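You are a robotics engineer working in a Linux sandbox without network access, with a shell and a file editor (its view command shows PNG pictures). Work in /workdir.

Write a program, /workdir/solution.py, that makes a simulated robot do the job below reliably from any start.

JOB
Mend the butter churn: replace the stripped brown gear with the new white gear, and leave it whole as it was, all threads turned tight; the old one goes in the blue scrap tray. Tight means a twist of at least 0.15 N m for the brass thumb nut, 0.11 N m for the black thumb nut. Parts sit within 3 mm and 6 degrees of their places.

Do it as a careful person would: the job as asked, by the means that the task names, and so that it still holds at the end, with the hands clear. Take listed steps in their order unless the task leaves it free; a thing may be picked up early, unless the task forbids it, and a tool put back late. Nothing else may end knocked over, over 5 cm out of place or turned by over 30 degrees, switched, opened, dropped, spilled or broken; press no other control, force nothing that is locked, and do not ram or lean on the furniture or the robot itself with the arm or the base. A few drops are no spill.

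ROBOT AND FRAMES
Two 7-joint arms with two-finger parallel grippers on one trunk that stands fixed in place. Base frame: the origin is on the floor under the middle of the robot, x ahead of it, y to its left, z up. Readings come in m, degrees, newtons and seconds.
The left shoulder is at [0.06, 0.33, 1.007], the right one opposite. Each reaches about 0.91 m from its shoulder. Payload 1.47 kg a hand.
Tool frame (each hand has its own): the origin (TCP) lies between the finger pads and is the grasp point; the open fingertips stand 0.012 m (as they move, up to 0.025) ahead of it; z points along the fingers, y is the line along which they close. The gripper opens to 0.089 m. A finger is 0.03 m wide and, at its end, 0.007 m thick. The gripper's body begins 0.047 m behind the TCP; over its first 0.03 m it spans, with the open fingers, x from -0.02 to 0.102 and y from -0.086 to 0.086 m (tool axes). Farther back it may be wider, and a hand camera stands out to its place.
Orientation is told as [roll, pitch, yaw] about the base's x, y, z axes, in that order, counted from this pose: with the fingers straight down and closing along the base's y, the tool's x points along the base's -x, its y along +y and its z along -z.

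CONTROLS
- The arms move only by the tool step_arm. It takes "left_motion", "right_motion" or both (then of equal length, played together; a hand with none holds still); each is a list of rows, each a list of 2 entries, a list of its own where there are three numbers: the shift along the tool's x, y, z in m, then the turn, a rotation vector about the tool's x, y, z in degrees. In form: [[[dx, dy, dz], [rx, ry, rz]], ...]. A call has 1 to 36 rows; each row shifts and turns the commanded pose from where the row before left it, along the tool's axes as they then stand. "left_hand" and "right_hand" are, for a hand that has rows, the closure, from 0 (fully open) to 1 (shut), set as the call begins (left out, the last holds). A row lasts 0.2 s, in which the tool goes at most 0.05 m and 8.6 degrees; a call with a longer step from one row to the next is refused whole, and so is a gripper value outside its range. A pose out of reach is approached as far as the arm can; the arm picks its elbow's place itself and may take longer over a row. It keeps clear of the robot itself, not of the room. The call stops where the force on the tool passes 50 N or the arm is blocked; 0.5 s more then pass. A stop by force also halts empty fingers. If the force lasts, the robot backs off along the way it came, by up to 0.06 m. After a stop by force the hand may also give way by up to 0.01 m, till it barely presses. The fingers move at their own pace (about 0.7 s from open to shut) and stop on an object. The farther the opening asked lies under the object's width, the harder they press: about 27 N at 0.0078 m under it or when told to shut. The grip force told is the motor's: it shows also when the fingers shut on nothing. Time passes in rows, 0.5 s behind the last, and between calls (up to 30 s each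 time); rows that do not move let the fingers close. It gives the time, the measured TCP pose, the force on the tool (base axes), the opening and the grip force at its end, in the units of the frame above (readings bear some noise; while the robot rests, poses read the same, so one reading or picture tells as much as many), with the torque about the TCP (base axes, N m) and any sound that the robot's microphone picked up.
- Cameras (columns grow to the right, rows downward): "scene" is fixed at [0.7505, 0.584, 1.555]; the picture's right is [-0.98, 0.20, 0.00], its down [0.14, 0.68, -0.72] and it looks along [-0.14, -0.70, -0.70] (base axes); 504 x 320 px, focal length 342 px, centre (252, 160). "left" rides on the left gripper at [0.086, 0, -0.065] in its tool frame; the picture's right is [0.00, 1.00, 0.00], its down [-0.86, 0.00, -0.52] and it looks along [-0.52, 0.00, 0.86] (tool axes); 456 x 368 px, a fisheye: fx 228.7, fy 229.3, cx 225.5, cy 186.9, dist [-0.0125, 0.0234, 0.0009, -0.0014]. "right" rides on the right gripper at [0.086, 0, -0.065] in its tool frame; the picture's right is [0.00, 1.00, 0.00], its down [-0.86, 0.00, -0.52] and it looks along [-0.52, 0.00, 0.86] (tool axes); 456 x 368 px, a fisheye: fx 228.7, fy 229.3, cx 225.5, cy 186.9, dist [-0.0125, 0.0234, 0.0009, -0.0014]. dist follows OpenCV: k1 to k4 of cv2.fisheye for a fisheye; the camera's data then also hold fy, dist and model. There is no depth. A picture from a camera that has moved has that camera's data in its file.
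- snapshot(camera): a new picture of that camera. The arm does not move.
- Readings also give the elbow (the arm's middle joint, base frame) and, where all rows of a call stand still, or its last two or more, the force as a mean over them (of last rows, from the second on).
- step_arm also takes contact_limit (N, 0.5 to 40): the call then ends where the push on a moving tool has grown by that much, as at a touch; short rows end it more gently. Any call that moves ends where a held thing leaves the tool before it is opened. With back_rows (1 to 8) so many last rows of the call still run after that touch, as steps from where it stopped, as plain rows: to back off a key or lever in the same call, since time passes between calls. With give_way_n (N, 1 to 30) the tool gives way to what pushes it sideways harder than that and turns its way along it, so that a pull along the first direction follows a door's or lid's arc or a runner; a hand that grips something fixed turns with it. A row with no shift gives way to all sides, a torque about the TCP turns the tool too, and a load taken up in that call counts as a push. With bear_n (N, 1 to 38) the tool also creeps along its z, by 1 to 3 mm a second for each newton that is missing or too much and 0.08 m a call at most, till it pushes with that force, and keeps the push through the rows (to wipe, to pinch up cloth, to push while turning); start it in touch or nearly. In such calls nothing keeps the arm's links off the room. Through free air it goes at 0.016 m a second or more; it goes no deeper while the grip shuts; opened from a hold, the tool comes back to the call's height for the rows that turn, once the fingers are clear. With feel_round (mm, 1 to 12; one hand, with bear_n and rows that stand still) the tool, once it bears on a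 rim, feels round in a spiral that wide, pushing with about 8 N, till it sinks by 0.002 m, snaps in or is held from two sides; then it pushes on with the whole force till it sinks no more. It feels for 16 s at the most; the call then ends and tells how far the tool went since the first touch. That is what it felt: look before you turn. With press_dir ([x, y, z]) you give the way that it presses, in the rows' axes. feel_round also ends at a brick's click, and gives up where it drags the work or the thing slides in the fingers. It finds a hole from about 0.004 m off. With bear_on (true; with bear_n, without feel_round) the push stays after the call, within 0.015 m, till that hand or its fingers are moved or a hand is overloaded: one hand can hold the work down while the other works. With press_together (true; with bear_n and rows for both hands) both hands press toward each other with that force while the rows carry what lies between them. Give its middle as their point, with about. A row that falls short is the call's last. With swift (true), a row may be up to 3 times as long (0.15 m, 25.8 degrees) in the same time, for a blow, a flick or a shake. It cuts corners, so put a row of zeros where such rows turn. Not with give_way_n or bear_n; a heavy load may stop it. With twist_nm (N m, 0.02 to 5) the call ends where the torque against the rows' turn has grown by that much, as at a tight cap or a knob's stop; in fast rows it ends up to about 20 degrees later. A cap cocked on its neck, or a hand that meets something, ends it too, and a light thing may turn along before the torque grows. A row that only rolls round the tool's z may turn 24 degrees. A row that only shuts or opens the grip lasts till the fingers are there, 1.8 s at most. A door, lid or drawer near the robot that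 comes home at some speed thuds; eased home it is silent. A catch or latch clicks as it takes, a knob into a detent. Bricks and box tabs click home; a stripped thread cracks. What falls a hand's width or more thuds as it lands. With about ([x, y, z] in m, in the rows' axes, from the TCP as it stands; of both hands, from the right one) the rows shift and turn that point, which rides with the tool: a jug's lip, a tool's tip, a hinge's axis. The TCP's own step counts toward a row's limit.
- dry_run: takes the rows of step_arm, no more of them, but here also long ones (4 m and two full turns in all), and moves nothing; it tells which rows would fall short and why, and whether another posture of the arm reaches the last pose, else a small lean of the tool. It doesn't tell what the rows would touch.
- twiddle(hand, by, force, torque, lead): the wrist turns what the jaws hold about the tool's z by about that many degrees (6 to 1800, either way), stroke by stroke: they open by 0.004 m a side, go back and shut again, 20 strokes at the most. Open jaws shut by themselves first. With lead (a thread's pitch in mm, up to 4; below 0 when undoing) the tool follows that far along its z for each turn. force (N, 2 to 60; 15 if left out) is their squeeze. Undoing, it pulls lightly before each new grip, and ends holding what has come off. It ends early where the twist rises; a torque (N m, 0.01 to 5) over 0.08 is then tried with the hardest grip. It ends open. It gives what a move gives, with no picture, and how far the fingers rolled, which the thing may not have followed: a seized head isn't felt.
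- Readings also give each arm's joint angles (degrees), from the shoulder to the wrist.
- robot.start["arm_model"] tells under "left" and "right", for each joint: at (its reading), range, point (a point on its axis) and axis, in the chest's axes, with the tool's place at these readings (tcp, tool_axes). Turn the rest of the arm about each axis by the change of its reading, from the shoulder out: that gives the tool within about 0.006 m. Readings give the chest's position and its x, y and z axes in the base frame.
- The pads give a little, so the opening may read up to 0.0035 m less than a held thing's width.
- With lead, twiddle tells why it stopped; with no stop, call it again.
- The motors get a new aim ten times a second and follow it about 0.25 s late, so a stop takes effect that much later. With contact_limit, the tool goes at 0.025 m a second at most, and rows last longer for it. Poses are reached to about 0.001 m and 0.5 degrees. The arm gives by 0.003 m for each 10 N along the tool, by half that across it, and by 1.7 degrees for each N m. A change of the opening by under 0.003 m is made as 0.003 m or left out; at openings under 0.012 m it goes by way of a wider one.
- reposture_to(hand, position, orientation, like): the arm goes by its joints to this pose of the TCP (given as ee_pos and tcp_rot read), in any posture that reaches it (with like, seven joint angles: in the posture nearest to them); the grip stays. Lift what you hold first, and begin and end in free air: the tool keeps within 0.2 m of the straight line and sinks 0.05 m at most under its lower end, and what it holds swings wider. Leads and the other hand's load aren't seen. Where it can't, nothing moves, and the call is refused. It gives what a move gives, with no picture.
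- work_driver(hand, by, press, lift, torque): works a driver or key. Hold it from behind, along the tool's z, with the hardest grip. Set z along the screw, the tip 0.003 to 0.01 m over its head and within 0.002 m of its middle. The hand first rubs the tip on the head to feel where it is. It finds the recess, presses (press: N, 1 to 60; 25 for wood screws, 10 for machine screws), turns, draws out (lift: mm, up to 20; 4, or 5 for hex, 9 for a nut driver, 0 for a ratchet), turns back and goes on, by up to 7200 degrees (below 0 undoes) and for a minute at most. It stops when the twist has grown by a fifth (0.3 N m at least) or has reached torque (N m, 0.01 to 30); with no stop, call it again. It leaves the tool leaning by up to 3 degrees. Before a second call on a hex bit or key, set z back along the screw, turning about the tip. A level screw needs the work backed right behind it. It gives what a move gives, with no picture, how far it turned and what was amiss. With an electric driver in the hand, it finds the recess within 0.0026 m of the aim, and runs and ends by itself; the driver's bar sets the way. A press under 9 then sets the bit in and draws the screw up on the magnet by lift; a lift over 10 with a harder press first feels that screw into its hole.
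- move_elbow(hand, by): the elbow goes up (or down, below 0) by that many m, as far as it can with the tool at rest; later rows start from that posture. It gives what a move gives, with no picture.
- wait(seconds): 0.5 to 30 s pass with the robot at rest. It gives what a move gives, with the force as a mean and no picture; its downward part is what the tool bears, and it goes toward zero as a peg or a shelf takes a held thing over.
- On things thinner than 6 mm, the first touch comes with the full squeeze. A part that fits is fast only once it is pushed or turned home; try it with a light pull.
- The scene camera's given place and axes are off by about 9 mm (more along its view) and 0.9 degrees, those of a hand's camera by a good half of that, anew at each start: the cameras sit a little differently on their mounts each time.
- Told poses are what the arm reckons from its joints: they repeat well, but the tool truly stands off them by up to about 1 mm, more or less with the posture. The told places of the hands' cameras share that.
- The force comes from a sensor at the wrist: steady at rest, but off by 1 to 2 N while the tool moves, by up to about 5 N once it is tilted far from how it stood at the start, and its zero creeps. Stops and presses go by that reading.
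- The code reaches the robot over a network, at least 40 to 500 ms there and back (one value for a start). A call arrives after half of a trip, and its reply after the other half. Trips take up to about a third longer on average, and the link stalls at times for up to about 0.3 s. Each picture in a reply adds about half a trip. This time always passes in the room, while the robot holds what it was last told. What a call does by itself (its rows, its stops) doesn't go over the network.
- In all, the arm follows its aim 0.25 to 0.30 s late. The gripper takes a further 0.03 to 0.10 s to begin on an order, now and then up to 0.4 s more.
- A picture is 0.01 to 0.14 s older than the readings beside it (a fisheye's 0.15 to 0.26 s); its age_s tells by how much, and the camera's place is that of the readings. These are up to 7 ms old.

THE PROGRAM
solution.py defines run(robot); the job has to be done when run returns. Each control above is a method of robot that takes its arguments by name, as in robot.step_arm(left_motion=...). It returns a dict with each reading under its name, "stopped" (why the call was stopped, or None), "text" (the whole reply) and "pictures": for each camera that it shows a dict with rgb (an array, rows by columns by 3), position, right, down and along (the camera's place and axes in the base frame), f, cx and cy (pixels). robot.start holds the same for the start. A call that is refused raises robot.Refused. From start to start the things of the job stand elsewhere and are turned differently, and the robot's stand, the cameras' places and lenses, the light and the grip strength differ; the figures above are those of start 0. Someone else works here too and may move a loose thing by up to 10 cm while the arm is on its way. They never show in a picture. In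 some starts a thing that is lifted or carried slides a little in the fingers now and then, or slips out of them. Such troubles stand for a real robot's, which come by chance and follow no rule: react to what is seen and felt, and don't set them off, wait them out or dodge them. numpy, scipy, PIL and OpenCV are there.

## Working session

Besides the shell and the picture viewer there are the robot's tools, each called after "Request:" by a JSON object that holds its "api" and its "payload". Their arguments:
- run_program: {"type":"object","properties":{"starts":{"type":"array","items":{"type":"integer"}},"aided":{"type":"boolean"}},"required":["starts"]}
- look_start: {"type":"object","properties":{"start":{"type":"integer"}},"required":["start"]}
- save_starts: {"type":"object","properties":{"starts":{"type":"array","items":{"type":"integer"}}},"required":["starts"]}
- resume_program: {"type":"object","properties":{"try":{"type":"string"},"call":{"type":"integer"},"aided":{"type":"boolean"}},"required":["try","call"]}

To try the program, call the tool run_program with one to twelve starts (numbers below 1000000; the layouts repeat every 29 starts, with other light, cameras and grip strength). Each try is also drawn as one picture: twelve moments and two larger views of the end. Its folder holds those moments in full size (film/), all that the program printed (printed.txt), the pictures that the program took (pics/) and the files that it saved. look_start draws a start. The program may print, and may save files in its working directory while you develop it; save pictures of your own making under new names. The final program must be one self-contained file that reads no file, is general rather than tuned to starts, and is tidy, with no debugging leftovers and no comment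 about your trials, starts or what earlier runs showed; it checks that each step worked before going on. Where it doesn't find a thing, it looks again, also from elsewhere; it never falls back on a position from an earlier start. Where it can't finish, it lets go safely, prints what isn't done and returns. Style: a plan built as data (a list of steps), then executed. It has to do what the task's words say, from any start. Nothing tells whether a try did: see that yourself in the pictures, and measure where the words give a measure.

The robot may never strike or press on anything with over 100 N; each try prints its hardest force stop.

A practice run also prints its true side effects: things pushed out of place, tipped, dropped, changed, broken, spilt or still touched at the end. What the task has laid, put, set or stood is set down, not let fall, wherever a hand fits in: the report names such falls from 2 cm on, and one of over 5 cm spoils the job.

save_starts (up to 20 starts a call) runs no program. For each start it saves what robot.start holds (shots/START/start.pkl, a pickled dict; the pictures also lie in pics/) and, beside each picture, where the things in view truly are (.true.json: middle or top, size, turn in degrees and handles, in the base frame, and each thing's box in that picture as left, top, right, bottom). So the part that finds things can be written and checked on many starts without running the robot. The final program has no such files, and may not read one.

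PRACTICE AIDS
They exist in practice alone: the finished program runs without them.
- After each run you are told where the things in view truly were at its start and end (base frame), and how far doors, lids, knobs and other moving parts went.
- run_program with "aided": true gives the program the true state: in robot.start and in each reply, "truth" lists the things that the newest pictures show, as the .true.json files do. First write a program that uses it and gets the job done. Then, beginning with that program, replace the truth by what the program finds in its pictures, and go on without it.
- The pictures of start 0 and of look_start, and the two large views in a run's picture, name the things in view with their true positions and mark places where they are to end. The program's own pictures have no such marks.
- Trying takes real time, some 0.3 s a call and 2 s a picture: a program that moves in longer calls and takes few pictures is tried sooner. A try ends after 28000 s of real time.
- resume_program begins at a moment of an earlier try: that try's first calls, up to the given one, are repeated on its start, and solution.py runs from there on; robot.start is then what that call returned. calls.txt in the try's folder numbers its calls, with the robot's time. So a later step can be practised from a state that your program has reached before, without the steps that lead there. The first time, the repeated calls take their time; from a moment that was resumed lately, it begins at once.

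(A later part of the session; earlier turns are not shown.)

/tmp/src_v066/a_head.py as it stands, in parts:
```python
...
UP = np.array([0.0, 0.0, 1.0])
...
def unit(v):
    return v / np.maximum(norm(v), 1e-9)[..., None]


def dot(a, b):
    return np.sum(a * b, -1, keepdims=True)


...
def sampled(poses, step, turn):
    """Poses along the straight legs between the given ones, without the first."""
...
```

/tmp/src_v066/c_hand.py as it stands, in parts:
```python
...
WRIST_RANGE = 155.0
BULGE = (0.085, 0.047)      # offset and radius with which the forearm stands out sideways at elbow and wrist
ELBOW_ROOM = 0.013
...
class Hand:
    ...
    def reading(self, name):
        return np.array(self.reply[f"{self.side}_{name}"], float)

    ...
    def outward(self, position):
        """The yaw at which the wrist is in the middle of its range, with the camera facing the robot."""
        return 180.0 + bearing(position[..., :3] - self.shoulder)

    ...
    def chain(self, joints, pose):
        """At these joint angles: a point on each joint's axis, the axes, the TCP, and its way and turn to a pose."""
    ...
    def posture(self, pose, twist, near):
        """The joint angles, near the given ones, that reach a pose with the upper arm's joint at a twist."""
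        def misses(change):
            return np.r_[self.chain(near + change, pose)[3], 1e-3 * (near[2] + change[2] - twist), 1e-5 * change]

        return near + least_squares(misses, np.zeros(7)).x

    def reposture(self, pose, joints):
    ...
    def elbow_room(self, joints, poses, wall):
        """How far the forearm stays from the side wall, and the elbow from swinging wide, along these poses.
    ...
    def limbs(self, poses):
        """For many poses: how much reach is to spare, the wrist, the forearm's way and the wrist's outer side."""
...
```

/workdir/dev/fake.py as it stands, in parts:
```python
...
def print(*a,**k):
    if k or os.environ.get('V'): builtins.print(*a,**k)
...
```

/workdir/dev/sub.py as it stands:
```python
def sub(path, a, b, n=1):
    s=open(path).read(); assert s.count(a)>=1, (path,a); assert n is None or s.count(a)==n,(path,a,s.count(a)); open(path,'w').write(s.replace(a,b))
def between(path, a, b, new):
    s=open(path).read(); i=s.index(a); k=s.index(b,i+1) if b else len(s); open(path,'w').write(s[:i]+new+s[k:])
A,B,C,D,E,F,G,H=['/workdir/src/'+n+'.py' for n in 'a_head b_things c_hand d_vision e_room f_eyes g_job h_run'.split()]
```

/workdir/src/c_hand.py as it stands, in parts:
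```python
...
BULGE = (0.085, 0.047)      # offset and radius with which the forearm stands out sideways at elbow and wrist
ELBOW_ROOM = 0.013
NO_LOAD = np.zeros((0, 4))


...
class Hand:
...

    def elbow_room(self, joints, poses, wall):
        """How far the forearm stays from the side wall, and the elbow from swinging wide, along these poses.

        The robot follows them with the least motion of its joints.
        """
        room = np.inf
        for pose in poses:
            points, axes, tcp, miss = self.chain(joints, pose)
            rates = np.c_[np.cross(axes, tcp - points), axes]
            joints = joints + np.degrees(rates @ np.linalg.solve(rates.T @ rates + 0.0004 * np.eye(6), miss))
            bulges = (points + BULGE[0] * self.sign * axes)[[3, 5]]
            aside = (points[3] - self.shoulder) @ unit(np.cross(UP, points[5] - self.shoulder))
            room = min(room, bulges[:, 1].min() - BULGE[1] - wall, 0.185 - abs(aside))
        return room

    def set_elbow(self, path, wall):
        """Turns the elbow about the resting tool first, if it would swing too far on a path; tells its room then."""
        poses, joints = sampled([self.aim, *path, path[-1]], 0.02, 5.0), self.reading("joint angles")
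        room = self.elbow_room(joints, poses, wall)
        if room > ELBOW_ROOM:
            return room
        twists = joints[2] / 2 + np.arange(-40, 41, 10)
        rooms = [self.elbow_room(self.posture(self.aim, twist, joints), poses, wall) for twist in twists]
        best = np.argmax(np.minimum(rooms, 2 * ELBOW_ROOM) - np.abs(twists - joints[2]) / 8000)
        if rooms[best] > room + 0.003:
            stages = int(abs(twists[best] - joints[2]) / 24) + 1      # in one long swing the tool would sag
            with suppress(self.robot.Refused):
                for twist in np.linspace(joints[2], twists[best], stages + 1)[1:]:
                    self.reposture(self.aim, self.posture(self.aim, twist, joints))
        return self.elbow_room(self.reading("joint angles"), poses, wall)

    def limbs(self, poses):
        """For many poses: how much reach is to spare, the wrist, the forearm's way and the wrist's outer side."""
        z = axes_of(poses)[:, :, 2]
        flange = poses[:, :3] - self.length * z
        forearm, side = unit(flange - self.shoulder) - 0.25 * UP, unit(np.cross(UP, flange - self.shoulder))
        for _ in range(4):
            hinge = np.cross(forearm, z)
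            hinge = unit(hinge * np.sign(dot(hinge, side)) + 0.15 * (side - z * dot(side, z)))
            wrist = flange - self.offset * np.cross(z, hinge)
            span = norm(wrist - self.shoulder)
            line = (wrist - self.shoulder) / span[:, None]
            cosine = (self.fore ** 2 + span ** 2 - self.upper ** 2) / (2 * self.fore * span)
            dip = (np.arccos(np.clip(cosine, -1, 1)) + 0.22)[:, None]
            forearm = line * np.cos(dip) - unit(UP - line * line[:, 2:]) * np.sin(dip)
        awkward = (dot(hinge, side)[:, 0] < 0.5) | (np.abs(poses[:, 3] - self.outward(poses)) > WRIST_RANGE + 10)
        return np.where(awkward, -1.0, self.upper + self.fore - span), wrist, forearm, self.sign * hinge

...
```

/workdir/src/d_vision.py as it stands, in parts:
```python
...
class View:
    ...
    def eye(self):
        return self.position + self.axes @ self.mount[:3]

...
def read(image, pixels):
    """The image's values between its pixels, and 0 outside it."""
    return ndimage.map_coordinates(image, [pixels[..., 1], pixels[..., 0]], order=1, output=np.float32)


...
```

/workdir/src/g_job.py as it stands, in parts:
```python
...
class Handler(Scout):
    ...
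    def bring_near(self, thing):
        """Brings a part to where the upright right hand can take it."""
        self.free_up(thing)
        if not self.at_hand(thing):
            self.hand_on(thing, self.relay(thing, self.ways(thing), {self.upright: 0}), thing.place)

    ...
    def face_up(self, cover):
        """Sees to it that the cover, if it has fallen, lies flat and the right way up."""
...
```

```bash
cd /workdir && cat dev/fake.py dev/upsets.py dev/flips.py dev/fakeall.sh; ls -la /tmp/fall_before.txt /tmp/ups_before.txt; pgrep -af upsets; nproc
```

```text
# kinematic stand-in for the robot: tests the planner on the logged tables
exec(open('/workdir/dev/env.py').read())
import copy, traceback, builtins
def print(*a,**k):
    if k or os.environ.get('V'): builtins.print(*a,**k)
class Refused(Exception): pass
class Fake:
    Refused=Refused
    def __init__(self,start):
        self.start=start; self.calls=0; self.rows=0; self.least=1; self.j5=0; self.j6=99; self.job=None; self.reply=dict(start,stopped=None,text='')
    def set(self,side,pos,axes):
        self.reply=dict(self.reply); self.reply[side+'_ee_pos']=list(pos)
        self.reply[side+'_tcp_rot']=list(Rotation.from_matrix(axes@FINGERS_DOWN).as_euler('xyz',degrees=True))
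    def get(self,side):
        return np.array(self.reply[side+'_ee_pos']),Rotation.from_euler('xyz',self.reply[side+'_tcp_rot'],degrees=True).as_matrix()@FINGERS_DOWN
    def reposture_to(self,hand,position,orientation,like):
        self.set(hand,position,Rotation.from_euler('xyz',orientation,degrees=True).as_matrix()@FINGERS_DOWN)
        if self.job and self.calls: self.job.notes.append(f"E{hand[0]}{self.reply[hand+'_joint angles'][2]:.0f}>{like[2]:.0f}")
        if self.calls: self.swing=max(getattr(self,'swing',0),np.abs(np.array(like)-self.reply[hand+'_joint angles']).max())
        self.reply[hand+'_joint angles']=list(like); return self.reply
    def step_arm(self,**k):
        side='left' if 'left_motion' in k else 'right'; pos,axes=self.get(side); self.calls+=1; h=getattr(self.job,side); j=np.array(self.reply[side+'_joint angles'],float)
        for s,r in k[side+'_motion']:
            pos=pos+axes@s; axes=axes@turned(np.array(r)); self.rows+=1
            for _ in range(2):
                P,A,tcp,miss=h.chain(j,pose_of(pos,axes,0.0)); J=np.c_[np.cross(A,tcp-P),A]; j=j+np.degrees(J@np.linalg.solve(J.T@J+0.0004*np.eye(6),miss))
            if j[3]<-3: j=h.posture(pose_of(pos,axes,0.0),j[2],j+[0,-25,0,45,0,-20,0])
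            self.j5=max(self.j5,abs(j[4])); self.j6=min(self.j6,j[5])
            if side=='right' and self.job.room.wall: self.least=min(self.least,(P+BULGE[0]*h.sign*A)[[3,5],1].min()-BULGE[1]-self.job.room.wall)
        self.set(side,pos,axes)
        self.reply[side+'_joint angles']=list(j)
        if side+'_hand' in k: self.reply[side+'_gripper_width']=(1-k[side+'_hand'])*FULL_OPENING
        return self.reply
def _feel(self,dz,force,step=0.003):
    over={'put':0.018,'insert':0.011,'feel_top':0.012}.get(sys._getframe(1).f_code.co_name,0)
    self.move(shifted(self.aim,dz=dz+over)); return over>0
Hand.feel=_feel
class FakeJob(Job):
    notes=None
    def seize(self,hand,thing): hand.grip(thing.width)
    def locate(self,hand,thing,yaw=None,height=0.19):
        for _ in range(2):
            points=placed(np.vstack([m.solid.shell(0.012) for m in self.marks(thing) if m.edge]),thing.place)
            self.go(hand,self.room.viewpoint(hand,thing,points,hand.outward(thing.place) if yaw is None else yaw,height),settle=1)
            if thing.name not in self.moves: break
            self.note(thing,self.moves.pop(thing.name))
    def calibrate(self,hand,thing,free=None):
        for turn,height in ((0,0.3),(-80,0.19),(0,0.17),(80,0.19)): self.locate(hand,thing,hand.outward(thing.place)+turn,height)
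        hand.calibrated=True
    def in_place(self,hand,thing): return True
    def spot(self,thing,views,cells,least=0): return thing.place
    def read_crank(self): self.locate(self.right,self.churn)
    def start_thread(self,nut): pass
    def unscrew(self,nut,turns): self.right.roll(self.right.outward(self.right.aim)+WRIST_RANGE)
    def screw_down(self,nut): self.right.roll(self.right.outward(self.right.aim)+30)
    def square_gear(self): pass
    def shift_churn(self,place):
        if norm(place-self.churn.place)>0.01: self.notes.append(f'churn{(place-self.churn.place)[[0,1,3]]}')
        Job.shift_churn(self,place)
    def pick(self,way,thing):
        room=self.grasp(way,thing)[1]
        Job.pick(self,way,thing)
        if way!=self.upright or room<0.012: self.notes.append(f'{thing.name[:5]}:{way.hand.side[0]}{way.tilt:.0f}{"+"*bool(way.back)}/{room*1000:.0f}')
_cache={}
def fake_job(s,d):
    L=d['log']; robot=Fake(d['start']); job=FakeJob(robot); job.notes=[]; job.moves={}; robot.job=job
    job.get_ready()
    job.room.table_z=L[3]['table_z']
    for n,t in (('churn','churn'),('tray','churn scrap'),('white gear','new white gear')):
        p=true_place(L,t); job.note(job.things[n],p if p is not None else L[-1]['things'][n][1])
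    job.room.map_table([View(e['pic'],np.zeros(7)) for e in L[:3]]); job.room.table_z=0.74
    job.churn_home=job.churn.place.copy()
    for y in (-0.33,-0.11,0.11): job.right.move(tool_pose(np.array([0.57,y,1.147]),180.0,30.0))
    return job
def play(s,d,verbose=False,prep=None):
    job=fake_job(s,d); t=time.time()
    if prep: prep(job)
    try:
        title='calibrate'; job.calibrate(job.right,job.churn)
        for title,step,*a in PLAN[3:]: getattr(FakeJob,step.__name__)(job,*a)
        r='ok'
    except Trouble as e:
        r=f'FAIL {title}: {e}'
        if verbose: traceback.print_exc()
    return job,f'{s} L{int(s)%29} {r} {job.notes} rows {job.robot.rows} least {job.robot.least:.3f} j5 {job.robot.j5:.0f} j6 {job.robot.j6:.0f} swing {getattr(job.robot,"swing",0):.0f} {time.time()-t:.0f}s'
if __name__=='__main__' and len(sys.argv)>1:
    for s,d in logs():
        if sys.argv[1]=='all' or s in sys.argv[1:] or sys.argv[1]==f'%{int(s)%2}': print(play(s,d,len(sys.argv)==2 and sys.argv[1].isdigit())[1],flush=True)
# planner-level test: parts that are moved or fall.  usage: upsets.py MODE N [PART]
import os; os.environ['OMP_NUM_THREADS']=os.environ['OPENBLAS_NUM_THREADS']='1'
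__name__='x'; exec(open('/workdir/dev/fake.py').read()); __name__='__main__'
from multiprocessing import Pool
cv2.setNumThreads(1)
def free(job,thing,place,gap):
    pts=placed(thing.shell(0.008),place)
    return job.room.read(job.room.inland,place[None])[0]>0.015 and all(o.distance(pts).min()>gap for o in job.room.standing([thing]) if o.where!='churn')
class UpsetJob(FakeJob):
    upset=None; lying=None; info=''
    def locate(self,hand,thing,yaw=None,height=0.19):
        u=self.upset
        if u and u[0]=='move' and u[1]==thing.name and thing.where=='table':
            self.upset=None
            for _ in range(50):
                p=thing.place+np.r_[self.rng.uniform(0.055,0.1)*heading(self.rng.uniform(0,360))[:2],0,0]
                if free(self,thing,p,0.03) and min(norm(p[:2]-h.shoulder[:2]) for h in (self.left,self.right))<max(0.8,min(norm(thing.place[:2]-h.shoulder[:2]) for h in (self.left,self.right))):
                    self.moves[thing.name]=p; self.info=f'moved to {p[:2].round(3)}'; break
        return FakeJob.locate(self,hand,thing,yaw,height)
    def go(self,hand,goal,opening=None,ignore=(),settle=0):
        u=self.upset; thing=hand.held
        if u and u[0]=='fall' and thing and u[1]==thing.name and norm(goal[:3]-hand.aim[:3])>0.06 and self.rng.random()<0.7:
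            self.upset=None
            path=self.room.route(hand,goal,hand.opening,ignore); poses=sampled([hand.aim,*path],0.01,4.0); k=self.rng.integers(0,len(poses))
            hand.move(*poses[:k:3],poses[k]); at=hand.held_place; h=at[2]-0.74
            hand.move(poses[min(k+5,len(poses)-1)]); hand.give_up('lost'); hand.grip(wide_for(thing))
            lying=bool(thing.lies) and self.rng.random()<min(0.6,4*h)
            for n in range(200):
                p=np.r_[at[:2]+self.rng.normal(0,0.005+0.15*h+0.001*n,2),0.74,self.rng.uniform(0,360)]
                if free(self,thing,p,0.003+0.012*lying): break
            self.true=p; self.lying=thing.lies[0] if lying else None
            self.info=f"fell to {p[:2].round(3)} {'lying %.0f'%p[3] if lying else 'flat'}"
            raise Trouble('slip')
        try: return FakeJob.go(self,hand,goal,opening,ignore,settle)
        except Trouble:
            self.why=('route' if self.room.route(hand,goal,max(hand.opening,opening or 0),ignore) is None else 'elbow',hand.aim.round(2),goal.round(2),self.room.gaps(hand,np.array([hand.aim,goal]),max(hand.opening,opening or 0),hand.load,ignore)); raise
    def retrieve(self,thing):
        if self.true is not None: thing.place,self.true=self.true,None
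        return FakeJob.retrieve(self,thing)
    def lie_of(self,thing):
        self.locate(self.hand_near(thing),thing,height=0.16); return self.lying,thing.place.copy()
    def tip_back(self,thing,place):
        self.tilt0=None; r=FakeJob.tip_back(self,thing,place)
        if self.tilt0 is not None and self.tilt1-self.tilt0>50: self.lying=None
        self.notes.append(f'tip{self.tilt0}>{self.tilt1}'); return r
    def come_down(self,hand,thing,pose,distance):
        FakeJob.come_down(self,hand,thing,pose,distance); self.tilt0=round(float(-pose[4:]@heading(pose[3])[:2])); self.robot.width=max(thing.width*0.6,0.02)
    def put(self,hand,place,where='table'):
        self.tilt1=hand.way.tilt; FakeJob.put(self,hand,place,where)
    true=None
_grip=Hand.grip
def _g(self,opening): return _grip(self,opening if opening>0 else self.robot.width)
Hand.grip=_g
def _feel(self,dz,force,step=0.003):
    f=sys._getframe(1).f_code.co_name
    over={'put':-dz-(self.held.slack+CLEAR if self.held else 0),'insert':0.011,'feel_top':0.012,'press_and_slide':0.01}.get(f,0)
    self.move(shifted(self.aim,dz=dz+over)); return over>0
Hand.feel=_feel
def steps(job,entries):
    for title,step,*a in entries:
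        errs=[]
        for _ in range(4):
            try: job.recover(); getattr(UpsetJob,step.__name__)(job,*a); break
            except Trouble as e:
                errs.append(str(e))
                if os.environ.get('W'): builtins.print('   ',job.info,e,'>'.join(f.name for f in traceback.extract_tb(e.__traceback__)[1:] if f.name!='go'),getattr(job,'why',''))
        else: return f'{title}: {errs[-1]}'
def one(a):
    s,d=a; job=fake_job(s,d); job.__class__=UpsetJob; job.calibrate(job.right,job.churn); out=[]
    for i,entry in list(enumerate(PLAN))[3:]:
        if len(entry)>2 and (MODE=='fall' or i>=8):
            for n in range(N):
                if CASES and f'{s}/{KEY[entry[1:]]}/{n}' not in CASES: continue
                j=copy.deepcopy(job); j.rng=np.random.default_rng([int(s),KEY[entry[1:]],n]); j.upset=(MODE,entry[2]); j.notes=[]; t=time.time()
                later=[e for e in PLAN[i+1:] if e[2:]==entry[2:]]
                try: err=steps(j,[entry]); 
                except Exception: err=traceback.format_exc()
                if not err and later and not j.upset:
                    k=PLAN.index(later[0])
                    try: err=steps(j,PLAN[i+1:k+1] if N<0 else [later[0]] if False else [e for e in PLAN[i+1:k+1]][-1:]) if False else probe(j,entry[2])
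                    except Exception: err=traceback.format_exc()
                if not err and j.churn_home is not None:
                    err=steps(j,[('restore',Job.restore_churn)])
                if j.upset is None and j.info:
                    out.append((entry[2],bool(err),f'{s}/{KEY[entry[1:]]}/{n} {j.info} churn {j.churn.place[:2].round(2)} {j.notes and [x for x in j.notes if x[0]!="E"][:7]} {err} j5 {j.robot.j5:.0f} j6 {j.robot.j6:.0f} swing {getattr(j.robot,"swing",0):.0f} {time.time()-t:.0f}s'))
                    if err: cv2.imwrite(f'/tmp/ups/{s}_{i}_{n}.png',top_view(j,f'{s} {i} {n} {entry[2]}',extra=[j.things[entry[2]].place]))
        assert not steps(job,[entry])
    return out
def probe(j,name):
    """can the part that was taken off be fetched again?"""
    for _ in range(3):
        try: j.bring_near(j.things[name]); j.pick(j.upright,j.things[name]); j.lay_aside(j.right,j.churn.place+[-0.03,-0.17,0,0]); return None
        except Trouble as e: err=f'later: {e}'
    return err
KEY={(Job.remove,'black nut'):3,(Job.remove,'crank'):4,(Job.remove,'brass nut'):5,(Job.remove,'cover'):6,(Job.scrap,'brown gear'):7,(Job.install,'white gear'):8,(Job.install,'cover'):10,(Job.install,'brass nut'):12,(Job.install,'crank'):13,(Job.install,'black nut'):14}
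exec(open("/tmp/dbg.py").read()) if os.environ.get("D") else None
CASES=sys.argv[3:]; MODE,N=sys.argv[1],int(sys.argv[2]); os.system('rm -rf /tmp/ups; mkdir /tmp/ups')
with Pool(2) as P: R=sum(P.map(one,[a for a in logs() if not CASES or any(c.startswith(a[0]+'/') for c in CASES)],1),[])
open('/tmp/ups.txt','w').write('\n'.join(r[2] for r in R))
for name in sorted({r[0] for r in R}): builtins.print(name,sum(r[1] for r in R if r[0]==name),'of',sum(r[0]==name for r in R))
for r in R:
    if r[1] or CASES: builtins.print(r[2].replace("'",""))
# planner-level test of turning the cover over, from random places
import os,sys; _a=sys.argv; sys.argv=['x']
src=open('/workdir/dev/upsets.py').read(); exec(src[:src.index('def one(')]); sys.argv=_a
def flip(a):
    s,d=a; out=[]
    for k in range(int(sys.argv[1])):
        job=fake_job(s,d); job.__class__=UpsetJob; job.rng=rng=np.random.default_rng(int(s)*10+k); job.calibrate(job.right,job.churn)
        r=steps(job,PLAN[3:11]); c=job.cover
        for n in range(300):
            p=np.r_[job.churn.place[:2]+[0,-0.06]+rng.normal(0,0.1,2),0.74,rng.uniform(0,360)]
            if free(job,c,p,0.004) and job.room.read(job.room.inland,p[None])[0]>0.04: break
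        c.place=p; job.notes=[]; done=[]
        def go(job):
            job.remove('cover'); job.bring_near(c); job.locate(job.right,c,height=0.14)
            for _ in range(3):
              if not job.end_grip(c.place):
                job.notes.append('relaid'); job.pick(job.upright,c); job.lay_aside(job.right,c.place,suits=job.end_grip); job.locate(job.right,c,height=0.14)
            job.turn_over(c); job.bring_near(c)
        UpsetJob.go_=go; go.__name__='go_'
        r=r or steps(job,[('flip',go)])
        out.append(f"{s} {p[:2].round(2)} {r or 'ok'} {job.notes} {job.robot.least:.3f} j5 {job.robot.j5:.0f} j6 {job.robot.j6:.0f} swing {getattr(job.robot,'swing',0):.0f}")
    return out
if __name__=='__main__':
    cases={int(s)%29:(s,d) for s,d in logs()}
    with Pool(2) as P:
        for o in P.imap(flip,list(cases.values())): builtins.print(*o,sep='\n',flush=True)
export OMP_NUM_THREADS=1 OPENBLAS_NUM_THREADS=1; cd /workdir; (python3 dev/fake.py %0 > /tmp/f0.txt 2>&1 & python3 dev/fake.py %1 > /tmp/f1.txt 2>&1; wait); sort /tmp/f0.txt /tmp/f1.txt | tr -d "'" | grep -E "^[0-9]+ L|Error|Trace"
-rw-r--r-- 1 agent agent 24830 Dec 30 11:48 /tmp/fall_before.txt
-rw-r--r-- 1 agent agent 68231 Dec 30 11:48 /tmp/ups_before.txt
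2
```

```bash
cd /workdir && python3 - <<'E'
import pickle,glob,numpy as np
d=pickle.load(open(glob.glob('shots/*/start.pkl')[0],'rb'))
for s in ('left','right'):
    m=d['arm_model'][s]
    for k in ('at','range','point','axis'): print(s,k,np.round(np.array(m[k]),3).tolist())
E
cat /tmp/fall_before.txt | grep -v "^ \|Trace\|Attrib" | head -12; python3 - <<'E'
import re
L=open('/tmp/ups_before.txt').read()
v=[tuple(map(int,m)) for m in re.findall(r'j5 (\d+) j6 (-?\d+) swing (\d+)',L)]
import numpy as np
v=np.array(v); print(len(v)); print('j5>100',(v[:,0]>100).sum(),'j5>130',(v[:,0]>130).sum(),'j6<-90',(v[:,1]<-90).sum(),'swing>45',(v[:,2]>45).sum())
E
grep -E "j5 1[0-9][0-9]|j6 -(9[0-9]|1[0-9][0-9])|swing ([4-9][0-9]|1[0-9][0-9])" /tmp/ups_before.txt | cut -c1-200
```

```text
left at [41.42, -12.18, -2.97, 104.63, -0.68, 87.53, -141.54]
left range [[-175.0, 175.0], [-116.0, 118.0], [-175.0, 175.0], [-3.0, 181.0], [-175.0, 175.0], [-95.0, 178.0], [-175.0, 175.0]]
left point [[0.06, 0.33, 0.0], [0.06, 0.33, 0.0], [0.014, 0.371, 0.286], [0.054, 0.339, 0.298], [0.325, 0.124, 0.36], [0.325, 0.124, 0.36], [0.384, 0.077, 0.263]]
left axis [[0.0, 0.0, -1.0], [0.662, 0.75, 0.0], [0.158, -0.14, -0.978], [0.623, 0.782, -0.011], [-0.781, 0.622, 0.043], [0.623, 0.782, 0.001], [-0.001, -0.001, 1.0]]
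right at [65.01, -34.69, -24.74, 113.81, -13.94, 98.07, -137.79]
right range [[-175.0, 175.0], [-116.0, 118.0], [-175.0, 175.0], [-3.0, 181.0], [-175.0, 175.0], [-95.0, 178.0], [-175.0, 175.0]]
right point [[0.06, -0.33, 0.0], [0.06, -0.33, 0.0], [-0.01, -0.481, 0.241], [0.026, -0.455, 0.268], [0.282, -0.248, 0.391], [0.282, -0.248, 0.391], [0.338, -0.197, 0.294]]
right axis [[0.0, 0.0, 1.0], [-0.906, 0.422, 0.0], [-0.24, -0.516, 0.822], [-0.678, 0.696, 0.238], [0.733, 0.666, 0.141], [-0.672, 0.74, -0.0], [0.001, 0.0, -1.0]]
black nut 0 of 85
brass nut 1 of 81
brown gear 0 of 52
cover 41 of 83
crank 1 of 79
white gear 0 of 49
44/4/1 fell to [ 0.761 -0.282] lying 21 churn [ 0.65 -0.17] [tip0>0.0, tip0>0.0, tip0>0.0, tip0>0.0, tip0>0.0, tip0>0.0, tip0>0.0] take off the crank: the crank cant be stood up j5 35 j6 36 swing 0 10s
49/5/0 fell to [ 0.619 -0.152] flat churn [ 0.69 -0.13] [] later: the brass nut cant be brought where it has to go j5 35 j6 39 swing 23 14s
429
j5>100 61 j5>130 59 j6<-90 30 swing>45 4
30/3/0 fell to [ 0.615 -0.16 ] lying 44 churn [ 0.7 -0.2] ['tip45>45.0', 'tip-15>60.0'] None j5 178 j6 -118 swing 23 10s
30/3/1 fell to [ 0.608 -0.287] lying 211 churn [ 0.7 -0.2] ['tip8>8.0', 'tip0>0.0', 'tip-15>60.0'] None j5 166 j6 -6 swing 24 11s
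 j5 133 j6 -66 swing 17 2s
30/13/1 fell to [ 0.754 -0.3  ] lying 221 churn [ 0.7  -0.21] ['churn[0.   0.05 0.  ]', 'tip-15>60.0', 'churn[ 0.     -0.0501  0.    ]'] None j5 166 j6 -3 swing 22 8s
31/3/0 fell to [ 0.606 -0.365] lying 265 churn [ 0.72 -0.35] ['tip45>45.0', 'tip0>60.0'] None j5 216 j6 -117 swing 0 8s
31/7/1 fell to [ 0.649 -0.079] lying 196 churn [ 0.72 -0.35] ['tip-15>60.0', 'brown:r8/30'] None j5 158 j6 -7 swing 0 7s
31/13/0 fell to [ 0.657 -0.432] lying 121 churn [ 0.72 -0.35] ['tip55>55.0', 'tip-15>60.0'] None j5 174 j6 -119 swing 23 13s
32/4/1 fell to [ 0.637 -0.268] lying 289 churn [ 0.62 -0.15] ['tip-15>60.0'] None j5 167 j6 -115 swing 25 6s
32/5/1 fell to [ 0.696 -0.087] lying 194 churn [ 0.62 -0.15] ['churn[ 0.   -0.05  0.  ]', 'tip0>60.0', 'churn[-0.    0.05  0.  ]'] None j5 50 j6 -50 swing 43 13s
 j5 169 j6 -47 swing 0 3s
32/12/0 fell to [ 0.614 -0.057] lying 240 churn [ 0.62 -0.15] ['churn[ 0.   -0.05  0.  ]', 'tip-15>60.0', 'churn[-0.      0.0499  0.    ]'] None j5 153 j6 -8 swing 4 6s
33/3/1 fell to [ 0.539 -0.368] lying 311 churn [ 0.67 -0.25] ['tip0>60.0'] None j5 202 j6 -107 swing 22 11s
34/8/0 fell to [ 0.764 -0.34 ] lying 258 churn [ 0.67 -0.22] ['white:r31/29', 'tip-15>60.0'] None j5 134 j6 5 swing 20 6s
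34/13/1 fell to [ 0.691 -0.089] lying 25 churn [ 0.67 -0.22] ['tip38>38.0', 'tip-15>60.0'] None j5 167 j6 -7 swing 0 4s
34/14/0 fell to [ 0.629 -0.311] lying 58 churn [ 0.67 -0.22] ['tip55>55.0', 'tip-15>60.0'] None j5 182 j6 -110 swing 24 6s
35/7/0 fell to [0.589 0.148] lying 66 churn [ 0.7  -0.23] ['brown:l45/30', 'tip-15>60.0', 'brown:l38/30'] None j5 166 j6 -37 swing 19 7s
35/12/0 fell to [ 0.563 -0.236] lying 94 churn [ 0.7  -0.23] ['tip-15>60.0'] None j5 182 j6 -116 swing 24 9s
36/14/1 fell to [ 0.641 -0.373] lying 132 churn [ 0.69 -0.24] ['tip-15>60.0'] None j5 246 j6 -128 swing 33 10s
37/3/1 fell to [ 0.644 -0.265] lying 232 churn [ 0.66 -0.13] ['tip0>60.0'] None j5 162 j6 -12 swing 22 4s
37/8/0 fell to [ 0.721 -0.021] lying 209 churn [ 0.66 -0.13] ['white:l8/30', 'tip16>16.0', 'tip8>8.0', 'tip0>60.0', 'white:l0/30'] None j5 168 j6 -100 swing 90 11s
38/5/0 fell to [ 0.657 -0.101] lying 38 churn [ 0.68 -0.23] ['tip45>45.0', 'tip-15>60.0'] None j5 168 j6 -116 swing 26 6s
40/4/0 fell to [ 0.594 -0.236] flat churn [ 0.61 -0.13] ['crank:r38/19'] None j5 149 j6 -115 swing 60 10s
40/6/0 fell to [ 0.601 -0.241] flat churn [ 0.61 -0.13] ['cover:r38/13'] None j5 125 j6 -111 swing 0 7s
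40/7/0 fell to [0.565 0.056] lying 274 churn [ 0.61 -0.13] ['tip0>60.0', 'brown:r16/30'] None j5 267 j6 -113 swing 28 12s
40/12/1 fell to [ 0.561 -0.022] lying 247 churn [ 0.61 -0.13] ['tip55>55.0', 'tip-15>60.0'] None j5 159 j6 2 swing 0 12s
41/4/1 fell to [ 0.597 -0.134] lying 134 churn [ 0.69 -0.35] ['tip-15>60.0'] None j5 169 j6 -1 swing 0 3s
41/8/0 fell to [0.719 0.017] lying 319 churn [ 0.69 -0.35] ['white:r8/30', 'tip8>8.0', 'tip0>60.0'] None j5 171 j6 -120 swing 24 6s
42/3/1 fell to [ 0.573 -0.075] lying 34 churn [ 0.67 -0.08] ['tip55>55.0', 'tip-15>60.0'] None j5 270 j6 -116 swing 43 7s
42/5/0 fell to [ 0.693 -0.295] lying 73 churn [ 0.67 -0.08] ['tip-15>60.0'] None j5 152 j6 -11 swing 0 3s
42/8/1 fell to [ 0.651 -0.197] lying 5 churn [ 0.67 -0.08] ['tip55>55.0', 'tip-15>60.0'] None j5 167 j6 -56 swing 0 4s
43/5/1 fell to [ 0.615 -0.097] lying 96 churn [ 0.67 -0.19] ['tip38>38.0', 'tip-15>60.0'] None j5 101 j6 -62 swing 18 10s
43/13/0 fell to [ 0.677 -0.029] lying 92 churn [ 0.67 -0.19] ['tip-15>60.0'] None j5 147 j6 0 swing 14 4s
44/3/0 fell to [ 0.609 -0.292] lying 342 churn [ 0.65 -0.17] ['tip0>0.0', 'tip-15>60.0'] None j5 181 j6 -101 swing 15 6s
44/5/1 fell to [ 0.683 -0.068] lying 279 churn [ 0.65 -0.17] ['tip45>45.0', 'tip0>0.0', 'tip0>60.0'] None j5 163 j6 -23 swing 3 60s
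44/14/0 fell to [ 0.598 -0.269] flat churn [ 0.65 -0.17] ['black:r45/6'] None j5 171 j6 -120 swing 21 10s
45/4/0 fell to [ 0.543 -0.13 ] lying 191 churn [ 0.68 -0.15] ['tip-15>60.0'] None j5 167 j6 -117 swing 5 8s
45/7/1 fell to [ 0.709 -0.05 ] lying 271 churn [ 0.68 -0.15] ['churn[-0.04 -0.05  0.  ]', 'tip8>8.0', 'tip0>60.0', 'churn[0.04 0.05 0.  ]'] None j5 172 j6 -116 swing 24 18s
46/13/0 fell to [ 0.758 -0.34 ] lying 174 churn [ 0.72 -0.2 ] ['tip0>60.0'] None j5 233 j6 -116 swing 42 14s
46/13/1 fell to [ 0.599 -0.208] lying 203 churn [ 0.72 -0.2 ] ['tip-15>60.0'] None j5 160 j6 -15 swing 16 4s
46/14/0 fell to [ 0.657 -0.334] lying 128 churn [ 0.72 -0.2 ] ['tip-15>60.0'] None j5 165 j6 -15 swing 16 3s
47/7/1 fell to [ 0.655 -0.079] lying 307 churn [ 0.7  -0.23] ['tip16>16.0', 'tip-15>60.0', 'brown:l0/30'] None j5 165 j6 -4 swing 0 5s
47/8/1 fell to [ 0.674 -0.038] lying 124 churn [ 0.7  -0.23] ['tip-15>60.0'] None j5 163 j6 3 swing 0 2s
47/12/0 fell to [ 0.644 -0.333] lying 352 churn [ 0.7  -0.23] ['tip55>55.0', 'tip-15>60.0'] None j5 159 j6 -51 swing 0 6s
49/5/1 fell to [ 0.586 -0.244] lying 286 churn [ 0.69 -0.13] ['tip-15>60.0'] None j5 176 j6 -3 swing 24 7s
49/13/0 fell to [ 0.773 -0.353] lying 103 churn [ 0.69 -0.13] ['tip-15>60.0'] None j5 198 j6 -13 swing 23 6s
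49/14/0 fell to [ 0.607 -0.166] flat churn [ 0.69 -0.13] ['black:r16/11'] None j5 274 j6 -120 swing 44 45s
51/5/1 fell to [ 0.662 -0.198] lying 28 churn [ 0.67 -0.06] ['tip0>60.0'] None j5 261 j6 -116 swing 0 4s
51/12/1 fell to [ 0.576 -0.042] lying 95 churn [ 0.67 -0.06] ['tip55>55.0', 'tip0>0.0', 'tip-15>60.0'] None j5 271 j6 -107 swing 55 6s
51/13/0 fell to [ 0.668 -0.244] lying 91 churn [ 0.67 -0.06] ['tip0>60.0'] None j5 137 j6 2 swing 21 4s
52/7/0 fell to [ 0.567 -0.233] lying 205 churn [ 0.65 -0.13] ['tip-15>60.0', 'brown:l16/26'] None j5 146 j6 4 swing 20 13s
53/3/0 fell to [ 0.678 -0.353] lying 38 churn [ 0.66 -0.05] ['tip-15>60.0'] None j5 169 j6 -5 swing 21 5s
 j5 176 j6 -90 swing 13 4s
53/12/0 fell to [ 0.611 -0.225] lying 102 churn [ 0.66 -0.05] ['tip-15>60.0'] None j5 271 j6 -133 swing 44 18s
53/14/1 fell to [ 0.639 -0.35 ] lying 272 churn [ 0.66 -0.05] ['tip0>60.0'] None j5 168 j6 -7 swing 14 4s
54/5/0 fell to [ 0.63  -0.086] lying 121 churn [ 0.63 -0.17] ['churn[ 0.04 -0.05  0.  ]', 'tip31>31.0', 'tip-15>60.0', 'churn[-0.04  0.05  0.  ]'] None j5 170 j6 -118 swing 23 13s
56/3/1 fell to [ 0.632 -0.453] lying 245 churn [ 0.66 -0.23] ['tip-15>60.0'] None j5 169 j6 -109 swing 0 4s
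56/12/1 fell to [ 0.618 -0.367] lying 238 churn [ 0.66 -0.23] ['tip0>0.0', 'tip-15>60.0'] None j5 170 j6 -122 swing 51 9s
56/14/0 fell to [ 0.566 -0.412] lying 253 churn [ 0.66 -0.23] ['tip0>60.0'] None j5 169 j6 -1 swing 0 3s
57/8/1 fell to [ 0.769 -0.202] lying 93 churn [ 0.63 -0.15] ['white:r24/30', 'tip-15>60.0'] None j5 170 j6 -116 swing 25 5s
57/14/1 fell to [ 0.622 -0.241] flat churn [ 0.63 -0.15] ['black:r24/13'] None j5 159 j6 -118 swing 17 4s
58/5/0 fell to [ 0.698 -0.25 ] lying 235 churn [ 0.62 -0.22] ['churn[  0.     0.05 -30.  ]', 'tip31>31.0', 'tip0>60.0', 'churn[-0.   -0.05 30.  ]'] None j5 139 j6 -116 swing 8 8s
58/14/1 fell to [ 0.664 -0.312] lying 152 churn [ 0.62 -0.22] ['tip55>55.0', 'tip-15>60.0'] None j5 148 j6 -11 swing 23 5s
```

```bash
cd /workdir && cp -r src /tmp/src_v068 && python3 - <<'E'
exec(open('dev/sub.py').read())
between(C,'    def elbow_room(self','    def limbs(self','''    def elbow_room(self, joints, poses, wall):
        """How far, along these poses, the forearm stays from the side wall, the elbow from swinging wide and the
        wrist from flipping over or reaching its stop.  The robot follows them with the least motion of its joints.
        """
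        room, swivel, bend = np.inf, max(MOST_SWIVEL, abs(joints[4])), min(LEAST_BEND - 8, joints[5])
        for pose in poses:
            points, axes, tcp, miss = self.chain(joints, pose)
            rates = np.c_[np.cross(axes, tcp - points), axes]
            joints = joints + np.degrees(rates @ np.linalg.solve(rates.T @ rates + 0.0004 * np.eye(6), miss))
            bulges = (points + BULGE[0] * self.sign * axes)[[3, 5]]
            aside = (points[3] - self.shoulder) @ unit(np.cross(UP, points[5] - self.shoulder))
            room = min(room, bulges[:, 1].min() - BULGE[1] - wall, 0.185 - abs(aside),
                       0.001 * (swivel - abs(joints[4])), 0.002 * (joints[5] - bend))
        return room

    def set_elbow(self, path, wall):
        """Turns the elbow about the resting tool first, if it would swing too far on a path; tells its room then."""
        poses, joints = sampled([self.aim, *path, path[-1]], 0.02, 5.0), self.reading("joint angles")
        room = self.elbow_room(joints, poses, wall)
        if room > ELBOW_ROOM:
            return room
        postures = np.array([self.posture(self.aim, joints[2] / 2 + twist, joints) for twist in range(-40, 41, 10)])
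        swings = np.abs(postures - joints).max(1)
        rooms = np.where(swings < 75, [self.elbow_room(posture, poses, wall) for posture in postures], -1.0)
        best = np.argmax(np.minimum(rooms, 2 * ELBOW_ROOM) - swings / 8000)
        if rooms[best] > room + 0.003:
            with suppress(self.robot.Refused):      # by stages, since in one long swing the tool would sag
                for near in np.linspace(joints, postures[best], int(swings[best] / 24) + 2)[1:]:
                    self.reposture(self.aim, self.posture(self.aim, near[2], near))
        return self.elbow_room(self.reading("joint angles"), poses, wall)

''')
sub(C,'ELBOW_ROOM = 0.013\n','ELBOW_ROOM = 0.013\nMOST_SWIVEL, LEAST_BEND = 90.0, -82.0       # of the two joints before the wrist\'s last\n')
sub(C,'''        awkward = (dot(hinge, side)[:, 0] < 0.5) | (np.abs(poses[:, 3] - self.outward(poses)) > WRIST_RANGE + 10)
''','''        bend = np.degrees(np.arctan2(dot(np.cross(forearm, z), side), dot(forearm, z)))
        awkward = ((dot(hinge, side) < 0.5) | (bend < LEAST_BEND))[:, 0]
        awkward |= np.abs(poses[:, 3] - self.outward(poses)) > WRIST_RANGE + 10
''')
s=open('dev/upsets.py').read()
s=s.replace("    true=None\n","    true=None\n    def face_up(self,cover): self.bring_near(cover)\n")
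open('dev/upsets.py','w').write(s)
E
cat > /tmp/wr.py <<'E'
import re,sys,numpy as np
L=open(sys.argv[1] if len(sys.argv)>1 else '/tmp/ups.txt').read()
v=np.array([tuple(map(int,m)) for m in re.findall(r'j5 (\d+) j6 (-?\d+) swing (\d+)',L)])
print(len(v),'j5>70',(v[:,0]>70).sum(),'j5>100',(v[:,0]>100).sum(),'j5>130',(v[:,0]>130).sum(),'j6<-90',(v[:,1]<-90).sum(),'swing>30',(v[:,2]>30).sum(),'max swing',v[:,2].max())
E
CASES=$(grep -E "j5 1[0-9][0-9]|j5 2[0-9][0-9]|j6 -(9[0-9]|1[0-9][0-9])" /tmp/ups_before.txt | grep -oE "^[0-9]+/[0-9]+/[0-9]+" | tr '\n' ' '); echo $CASES > /tmp/flipcases.txt; time W=1 python3 dev/upsets.py fall 2 $CASES > /tmp/o.txt 2>&1; python3 /tmp/wr.py; grep -v "^    " /tmp/o.txt | cut -c1-190; grep -c "^    .*no clear way" /tmp/o.txt
```

```text
58 j5>70 6 j5>100 0 j5>130 0 j6<-90 0 swing>30 1 max swing 40
black nut 0 of 18
brass nut 2 of 15
brown gear 0 of 6
cover 0 of 1
crank 0 of 12
white gear 0 of 6
30/3/0 fell to [ 0.615 -0.16 ] lying 44 churn [ 0.7 -0.2] [tip45>45.0, tip-15>60.0] None j5 41 j6 -57 swing 23 6s
30/3/1 fell to [ 0.608 -0.287] lying 211 churn [ 0.7 -0.2] [tip8>8.0, tip0>0.0, tip-15>60.0] None j5 47 j6 -59 swing 14 10s
30/13/1 fell to [ 0.754 -0.3  ] lying 221 churn [ 0.7  -0.21] [churn[0.   0.05 0.  ], tip-15>60.0, churn[ 0.     -0.0501  0.    ]] None j5 56 j6 -51 swing 22 7s
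31/3/0 fell to [ 0.606 -0.365] lying 265 churn [ 0.72 -0.35] [tip45>45.0, tip0>60.0] None j5 56 j6 -63 swing 22 6s
31/7/1 fell to [ 0.649 -0.079] lying 196 churn [ 0.72 -0.35] [tip-15>60.0, brown:r8/30] None j5 72 j6 -53 swing 12 8s
31/13/0 fell to [ 0.657 -0.432] lying 121 churn [ 0.72 -0.35] [tip55>55.0, tip-15>60.0] None j5 70 j6 -61 swing 23 5s
32/4/1 fell to [ 0.637 -0.268] lying 289 churn [ 0.62 -0.15] [tip-15>60.0] None j5 40 j6 -38 swing 22 3s
32/12/0 fell to [ 0.614 -0.057] lying 240 churn [ 0.62 -0.15] [churn[ 0.   -0.05  0.  ], tip-15>60.0, churn[-0.      0.0499  0.    ]] None j5 40 j6 -43 swing 16 7s
33/3/1 fell to [ 0.539 -0.368] lying 311 churn [ 0.67 -0.25] [tip0>60.0] None j5 35 j6 -78 swing 14 11s
34/8/0 fell to [ 0.764 -0.34 ] lying 258 churn [ 0.67 -0.22] [white:r31/29, tip-15>60.0] None j5 45 j6 -38 swing 16 6s
34/13/1 fell to [ 0.691 -0.089] lying 25 churn [ 0.67 -0.22] [tip38>38.0, tip-15>60.0] None j5 78 j6 -53 swing 25 4s
34/14/0 fell to [ 0.629 -0.311] lying 58 churn [ 0.67 -0.22] [tip55>55.0, tip-15>60.0] None j5 58 j6 -60 swing 21 4s
35/7/0 fell to [0.589 0.148] lying 66 churn [ 0.7  -0.23] [brown:l45/30, tip-15>60.0, brown:l38/30] None j5 67 j6 -60 swing 19 6s
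35/12/0 fell to [ 0.563 -0.236] lying 94 churn [ 0.7  -0.23] [tip-15>60.0] None j5 46 j6 -67 swing 19 4s
36/14/1 fell to [ 0.641 -0.373] lying 132 churn [ 0.69 -0.24] [tip-15>60.0] None j5 47 j6 -60 swing 17 3s
37/3/1 fell to [ 0.644 -0.265] lying 232 churn [ 0.66 -0.13] [tip0>60.0] None j5 35 j6 -45 swing 22 4s
37/8/0 fell to [ 0.721 -0.021] lying 209 churn [ 0.66 -0.13] [white:l8/30, tip16>16.0, tip8>8.0, tip0>60.0, white:l0/30] None j5 43 j6 -44 swing 15 8s
38/5/0 fell to [ 0.657 -0.101] lying 38 churn [ 0.68 -0.23] [tip45>45.0, tip-15>60.0] None j5 57 j6 -56 swing 21 5s
40/4/0 fell to [ 0.594 -0.236] flat churn [ 0.61 -0.13] [crank:r24/30] None j5 54 j6 13 swing 2 4s
40/6/0 fell to [ 0.601 -0.241] flat churn [ 0.61 -0.13] [cover:r38/13] None j5 53 j6 -44 swing 16 6s
40/7/0 fell to [0.565 0.056] lying 274 churn [ 0.61 -0.13] [tip0>60.0, brown:r16/30] None j5 42 j6 -53 swing 13 5s
40/12/1 fell to [ 0.561 -0.022] lying 247 churn [ 0.61 -0.13] [tip55>55.0, tip-15>60.0] None j5 66 j6 -49 swing 24 12s
41/4/1 fell to [ 0.597 -0.134] lying 134 churn [ 0.69 -0.35] [tip-15>60.0] None j5 54 j6 -59 swing 17 3s
41/8/0 fell to [0.719 0.017] lying 319 churn [ 0.69 -0.35] [white:r8/30, tip8>8.0, tip0>60.0] None j5 59 j6 -55 swing 15 3s
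42/3/1 fell to [ 0.573 -0.075] lying 34 churn [ 0.67 -0.08] [tip55>55.0, tip-15>60.0] None j5 64 j6 -69 swing 19 5s
42/5/0 fell to [ 0.693 -0.295] lying 73 churn [ 0.67 -0.08] [tip-15>60.0] None j5 42 j6 -41 swing 18 3s
42/8/1 fell to [ 0.651 -0.197] lying 5 churn [ 0.67 -0.08] [tip55>55.0, tip-15>60.0] None j5 61 j6 -64 swing 23 4s
43/5/1 fell to [ 0.615 -0.097] lying 96 churn [ 0.67 -0.19] [tip38>38.0, tip-15>60.0] None j5 56 j6 -59 swing 21 9s
43/13/0 fell to [ 0.677 -0.029] lying 92 churn [ 0.67 -0.19] [tip-15>60.0] None j5 39 j6 -44 swing 14 4s
44/3/0 fell to [ 0.609 -0.292] lying 342 churn [ 0.65 -0.17] [tip0>0.0, tip-15>60.0] None j5 41 j6 -77 swing 12 5s
44/5/1 fell to [ 0.683 -0.068] lying 279 churn [ 0.65 -0.17] [tip45>45.0, tip0>0.0, tip0>60.0] None j5 50 j6 -55 swing 21 58s
44/14/0 fell to [ 0.598 -0.269] flat churn [ 0.65 -0.17] [black:r45/5] None j5 75 j6 -36 swing 22 5s
45/4/0 fell to [ 0.543 -0.13 ] lying 191 churn [ 0.68 -0.15] [tip-15>60.0] None j5 63 j6 -54 swing 18 7s
45/7/1 fell to [ 0.709 -0.05 ] lying 271 churn [ 0.68 -0.15] [churn[-0.04 -0.05  0.  ], tip8>8.0, tip0>60.0, churn[0.04 0.05 0.  ]] None j5 39 j6 -56 swing 17 14s
46/13/0 fell to [ 0.758 -0.34 ] lying 174 churn [ 0.72 -0.2 ] [tip0>60.0] None j5 42 j6 -49 swing 23 4s
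46/13/1 fell to [ 0.599 -0.208] lying 203 churn [ 0.72 -0.2 ] [tip-15>60.0] None j5 55 j6 -54 swing 22 4s
46/14/0 fell to [ 0.657 -0.334] lying 128 churn [ 0.72 -0.2 ] [tip-15>60.0] None j5 43 j6 -56 swing 17 3s
47/7/1 fell to [ 0.655 -0.079] lying 307 churn [ 0.7  -0.23] [tip16>16.0, tip-15>60.0, brown:l0/30] None j5 65 j6 -52 swing 20 5s
47/8/1 fell to [ 0.674 -0.038] lying 124 churn [ 0.7  -0.23] [tip-15>60.0] None j5 55 j6 -51 swing 21 2s
47/12/0 fell to [ 0.644 -0.333] lying 352 churn [ 0.7  -0.23] [tip55>55.0, tip-15>60.0] None j5 68 j6 -51 swing 19 6s
49/5/1 fell to [ 0.586 -0.244] lying 286 churn [ 0.69 -0.13] [] take off the brass nut: the right hand has no clear way j5 78 j6 -12 swing 40 10s
49/13/0 fell to [ 0.773 -0.353] lying 103 churn [ 0.69 -0.13] [tip-15>60.0] None j5 79 j6 -48 swing 23 5s
49/14/0 fell to [ 0.607 -0.166] flat churn [ 0.69 -0.13] [black:r16/11] None j5 61 j6 -38 swing 23 6s
51/5/1 fell to [ 0.662 -0.198] lying 28 churn [ 0.67 -0.06] [tip0>60.0] None j5 42 j6 -72 swing 15 4s
51/12/1 fell to [ 0.576 -0.042] lying 95 churn [ 0.67 -0.06] [tip55>55.0] screw on the brass nut: the left hand has no clear way j5 52 j6 -41 swing 14 9s
51/13/0 fell to [ 0.668 -0.244] lying 91 churn [ 0.67 -0.06] [tip0>60.0] None j5 52 j6 -45 swing 21 4s
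52/7/0 fell to [ 0.567 -0.233] lying 205 churn [ 0.65 -0.13] [tip-15>60.0, brown:l16/26] None j5 73 j6 -68 swing 22 13s
53/3/0 fell to [ 0.678 -0.353] lying 38 churn [ 0.66 -0.05] [tip-15>60.0] None j5 35 j6 -61 swing 21 4s
53/12/0 fell to [ 0.611 -0.225] lying 102 churn [ 0.66 -0.05] [tip-15>60.0] None j5 35 j6 -58 swing 14 4s
53/14/1 fell to [ 0.639 -0.35 ] lying 272 churn [ 0.66 -0.05] [tip0>60.0] None j5 35 j6 -59 swing 14 4s
54/5/0 fell to [ 0.63  -0.086] lying 121 churn [ 0.63 -0.17] [churn[ 0.04 -0.05  0.  ], tip31>31.0, tip-15>60.0, churn[-0.04  0.05  0.  ]] None j5 53 j6 -56 swing 17 10s
56/3/1 fell to [ 0.632 -0.453] lying 245 churn [ 0.66 -0.23] [tip-15>60.0] None j5 35 j6 -64 swing 19 4s
56/12/1 fell to [ 0.618 -0.367] lying 238 churn [ 0.66 -0.23] [tip0>0.0, tip-15>60.0] None j5 35 j6 -62 swing 12 4s
56/14/0 fell to [ 0.566 -0.412] lying 253 churn [ 0.66 -0.23] [tip0>60.0] None j5 49 j6 -65 swing 18 3s
57/8/1 fell to [ 0.769 -0.202] lying 93 churn [ 0.63 -0.15] [white:r24/30, tip-15>60.0] None j5 64 j6 -54 swing 20 3s
57/14/1 fell to [ 0.622 -0.241] flat churn [ 0.63 -0.15] [black:r24/13] None j5 54 j6 -49 swing 17 4s
58/5/0 fell to [ 0.698 -0.25 ] lying 235 churn [ 0.62 -0.22] [churn[  0.     0.05 -30.  ], tip31>31.0, tip0>60.0, churn[-0.   -0.05 30.  ]] None j5 63 j6 -50 swing 22 7s
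58/14/1 fell to [ 0.664 -0.312] lying 152 churn [ 0.62 -0.22] [tip55>55.0, tip-15>60.0] None j5 53 j6 -50 swing 27 5s
0
real	5m59.048s
user	11m40.672s
sys	0m1.957s
```

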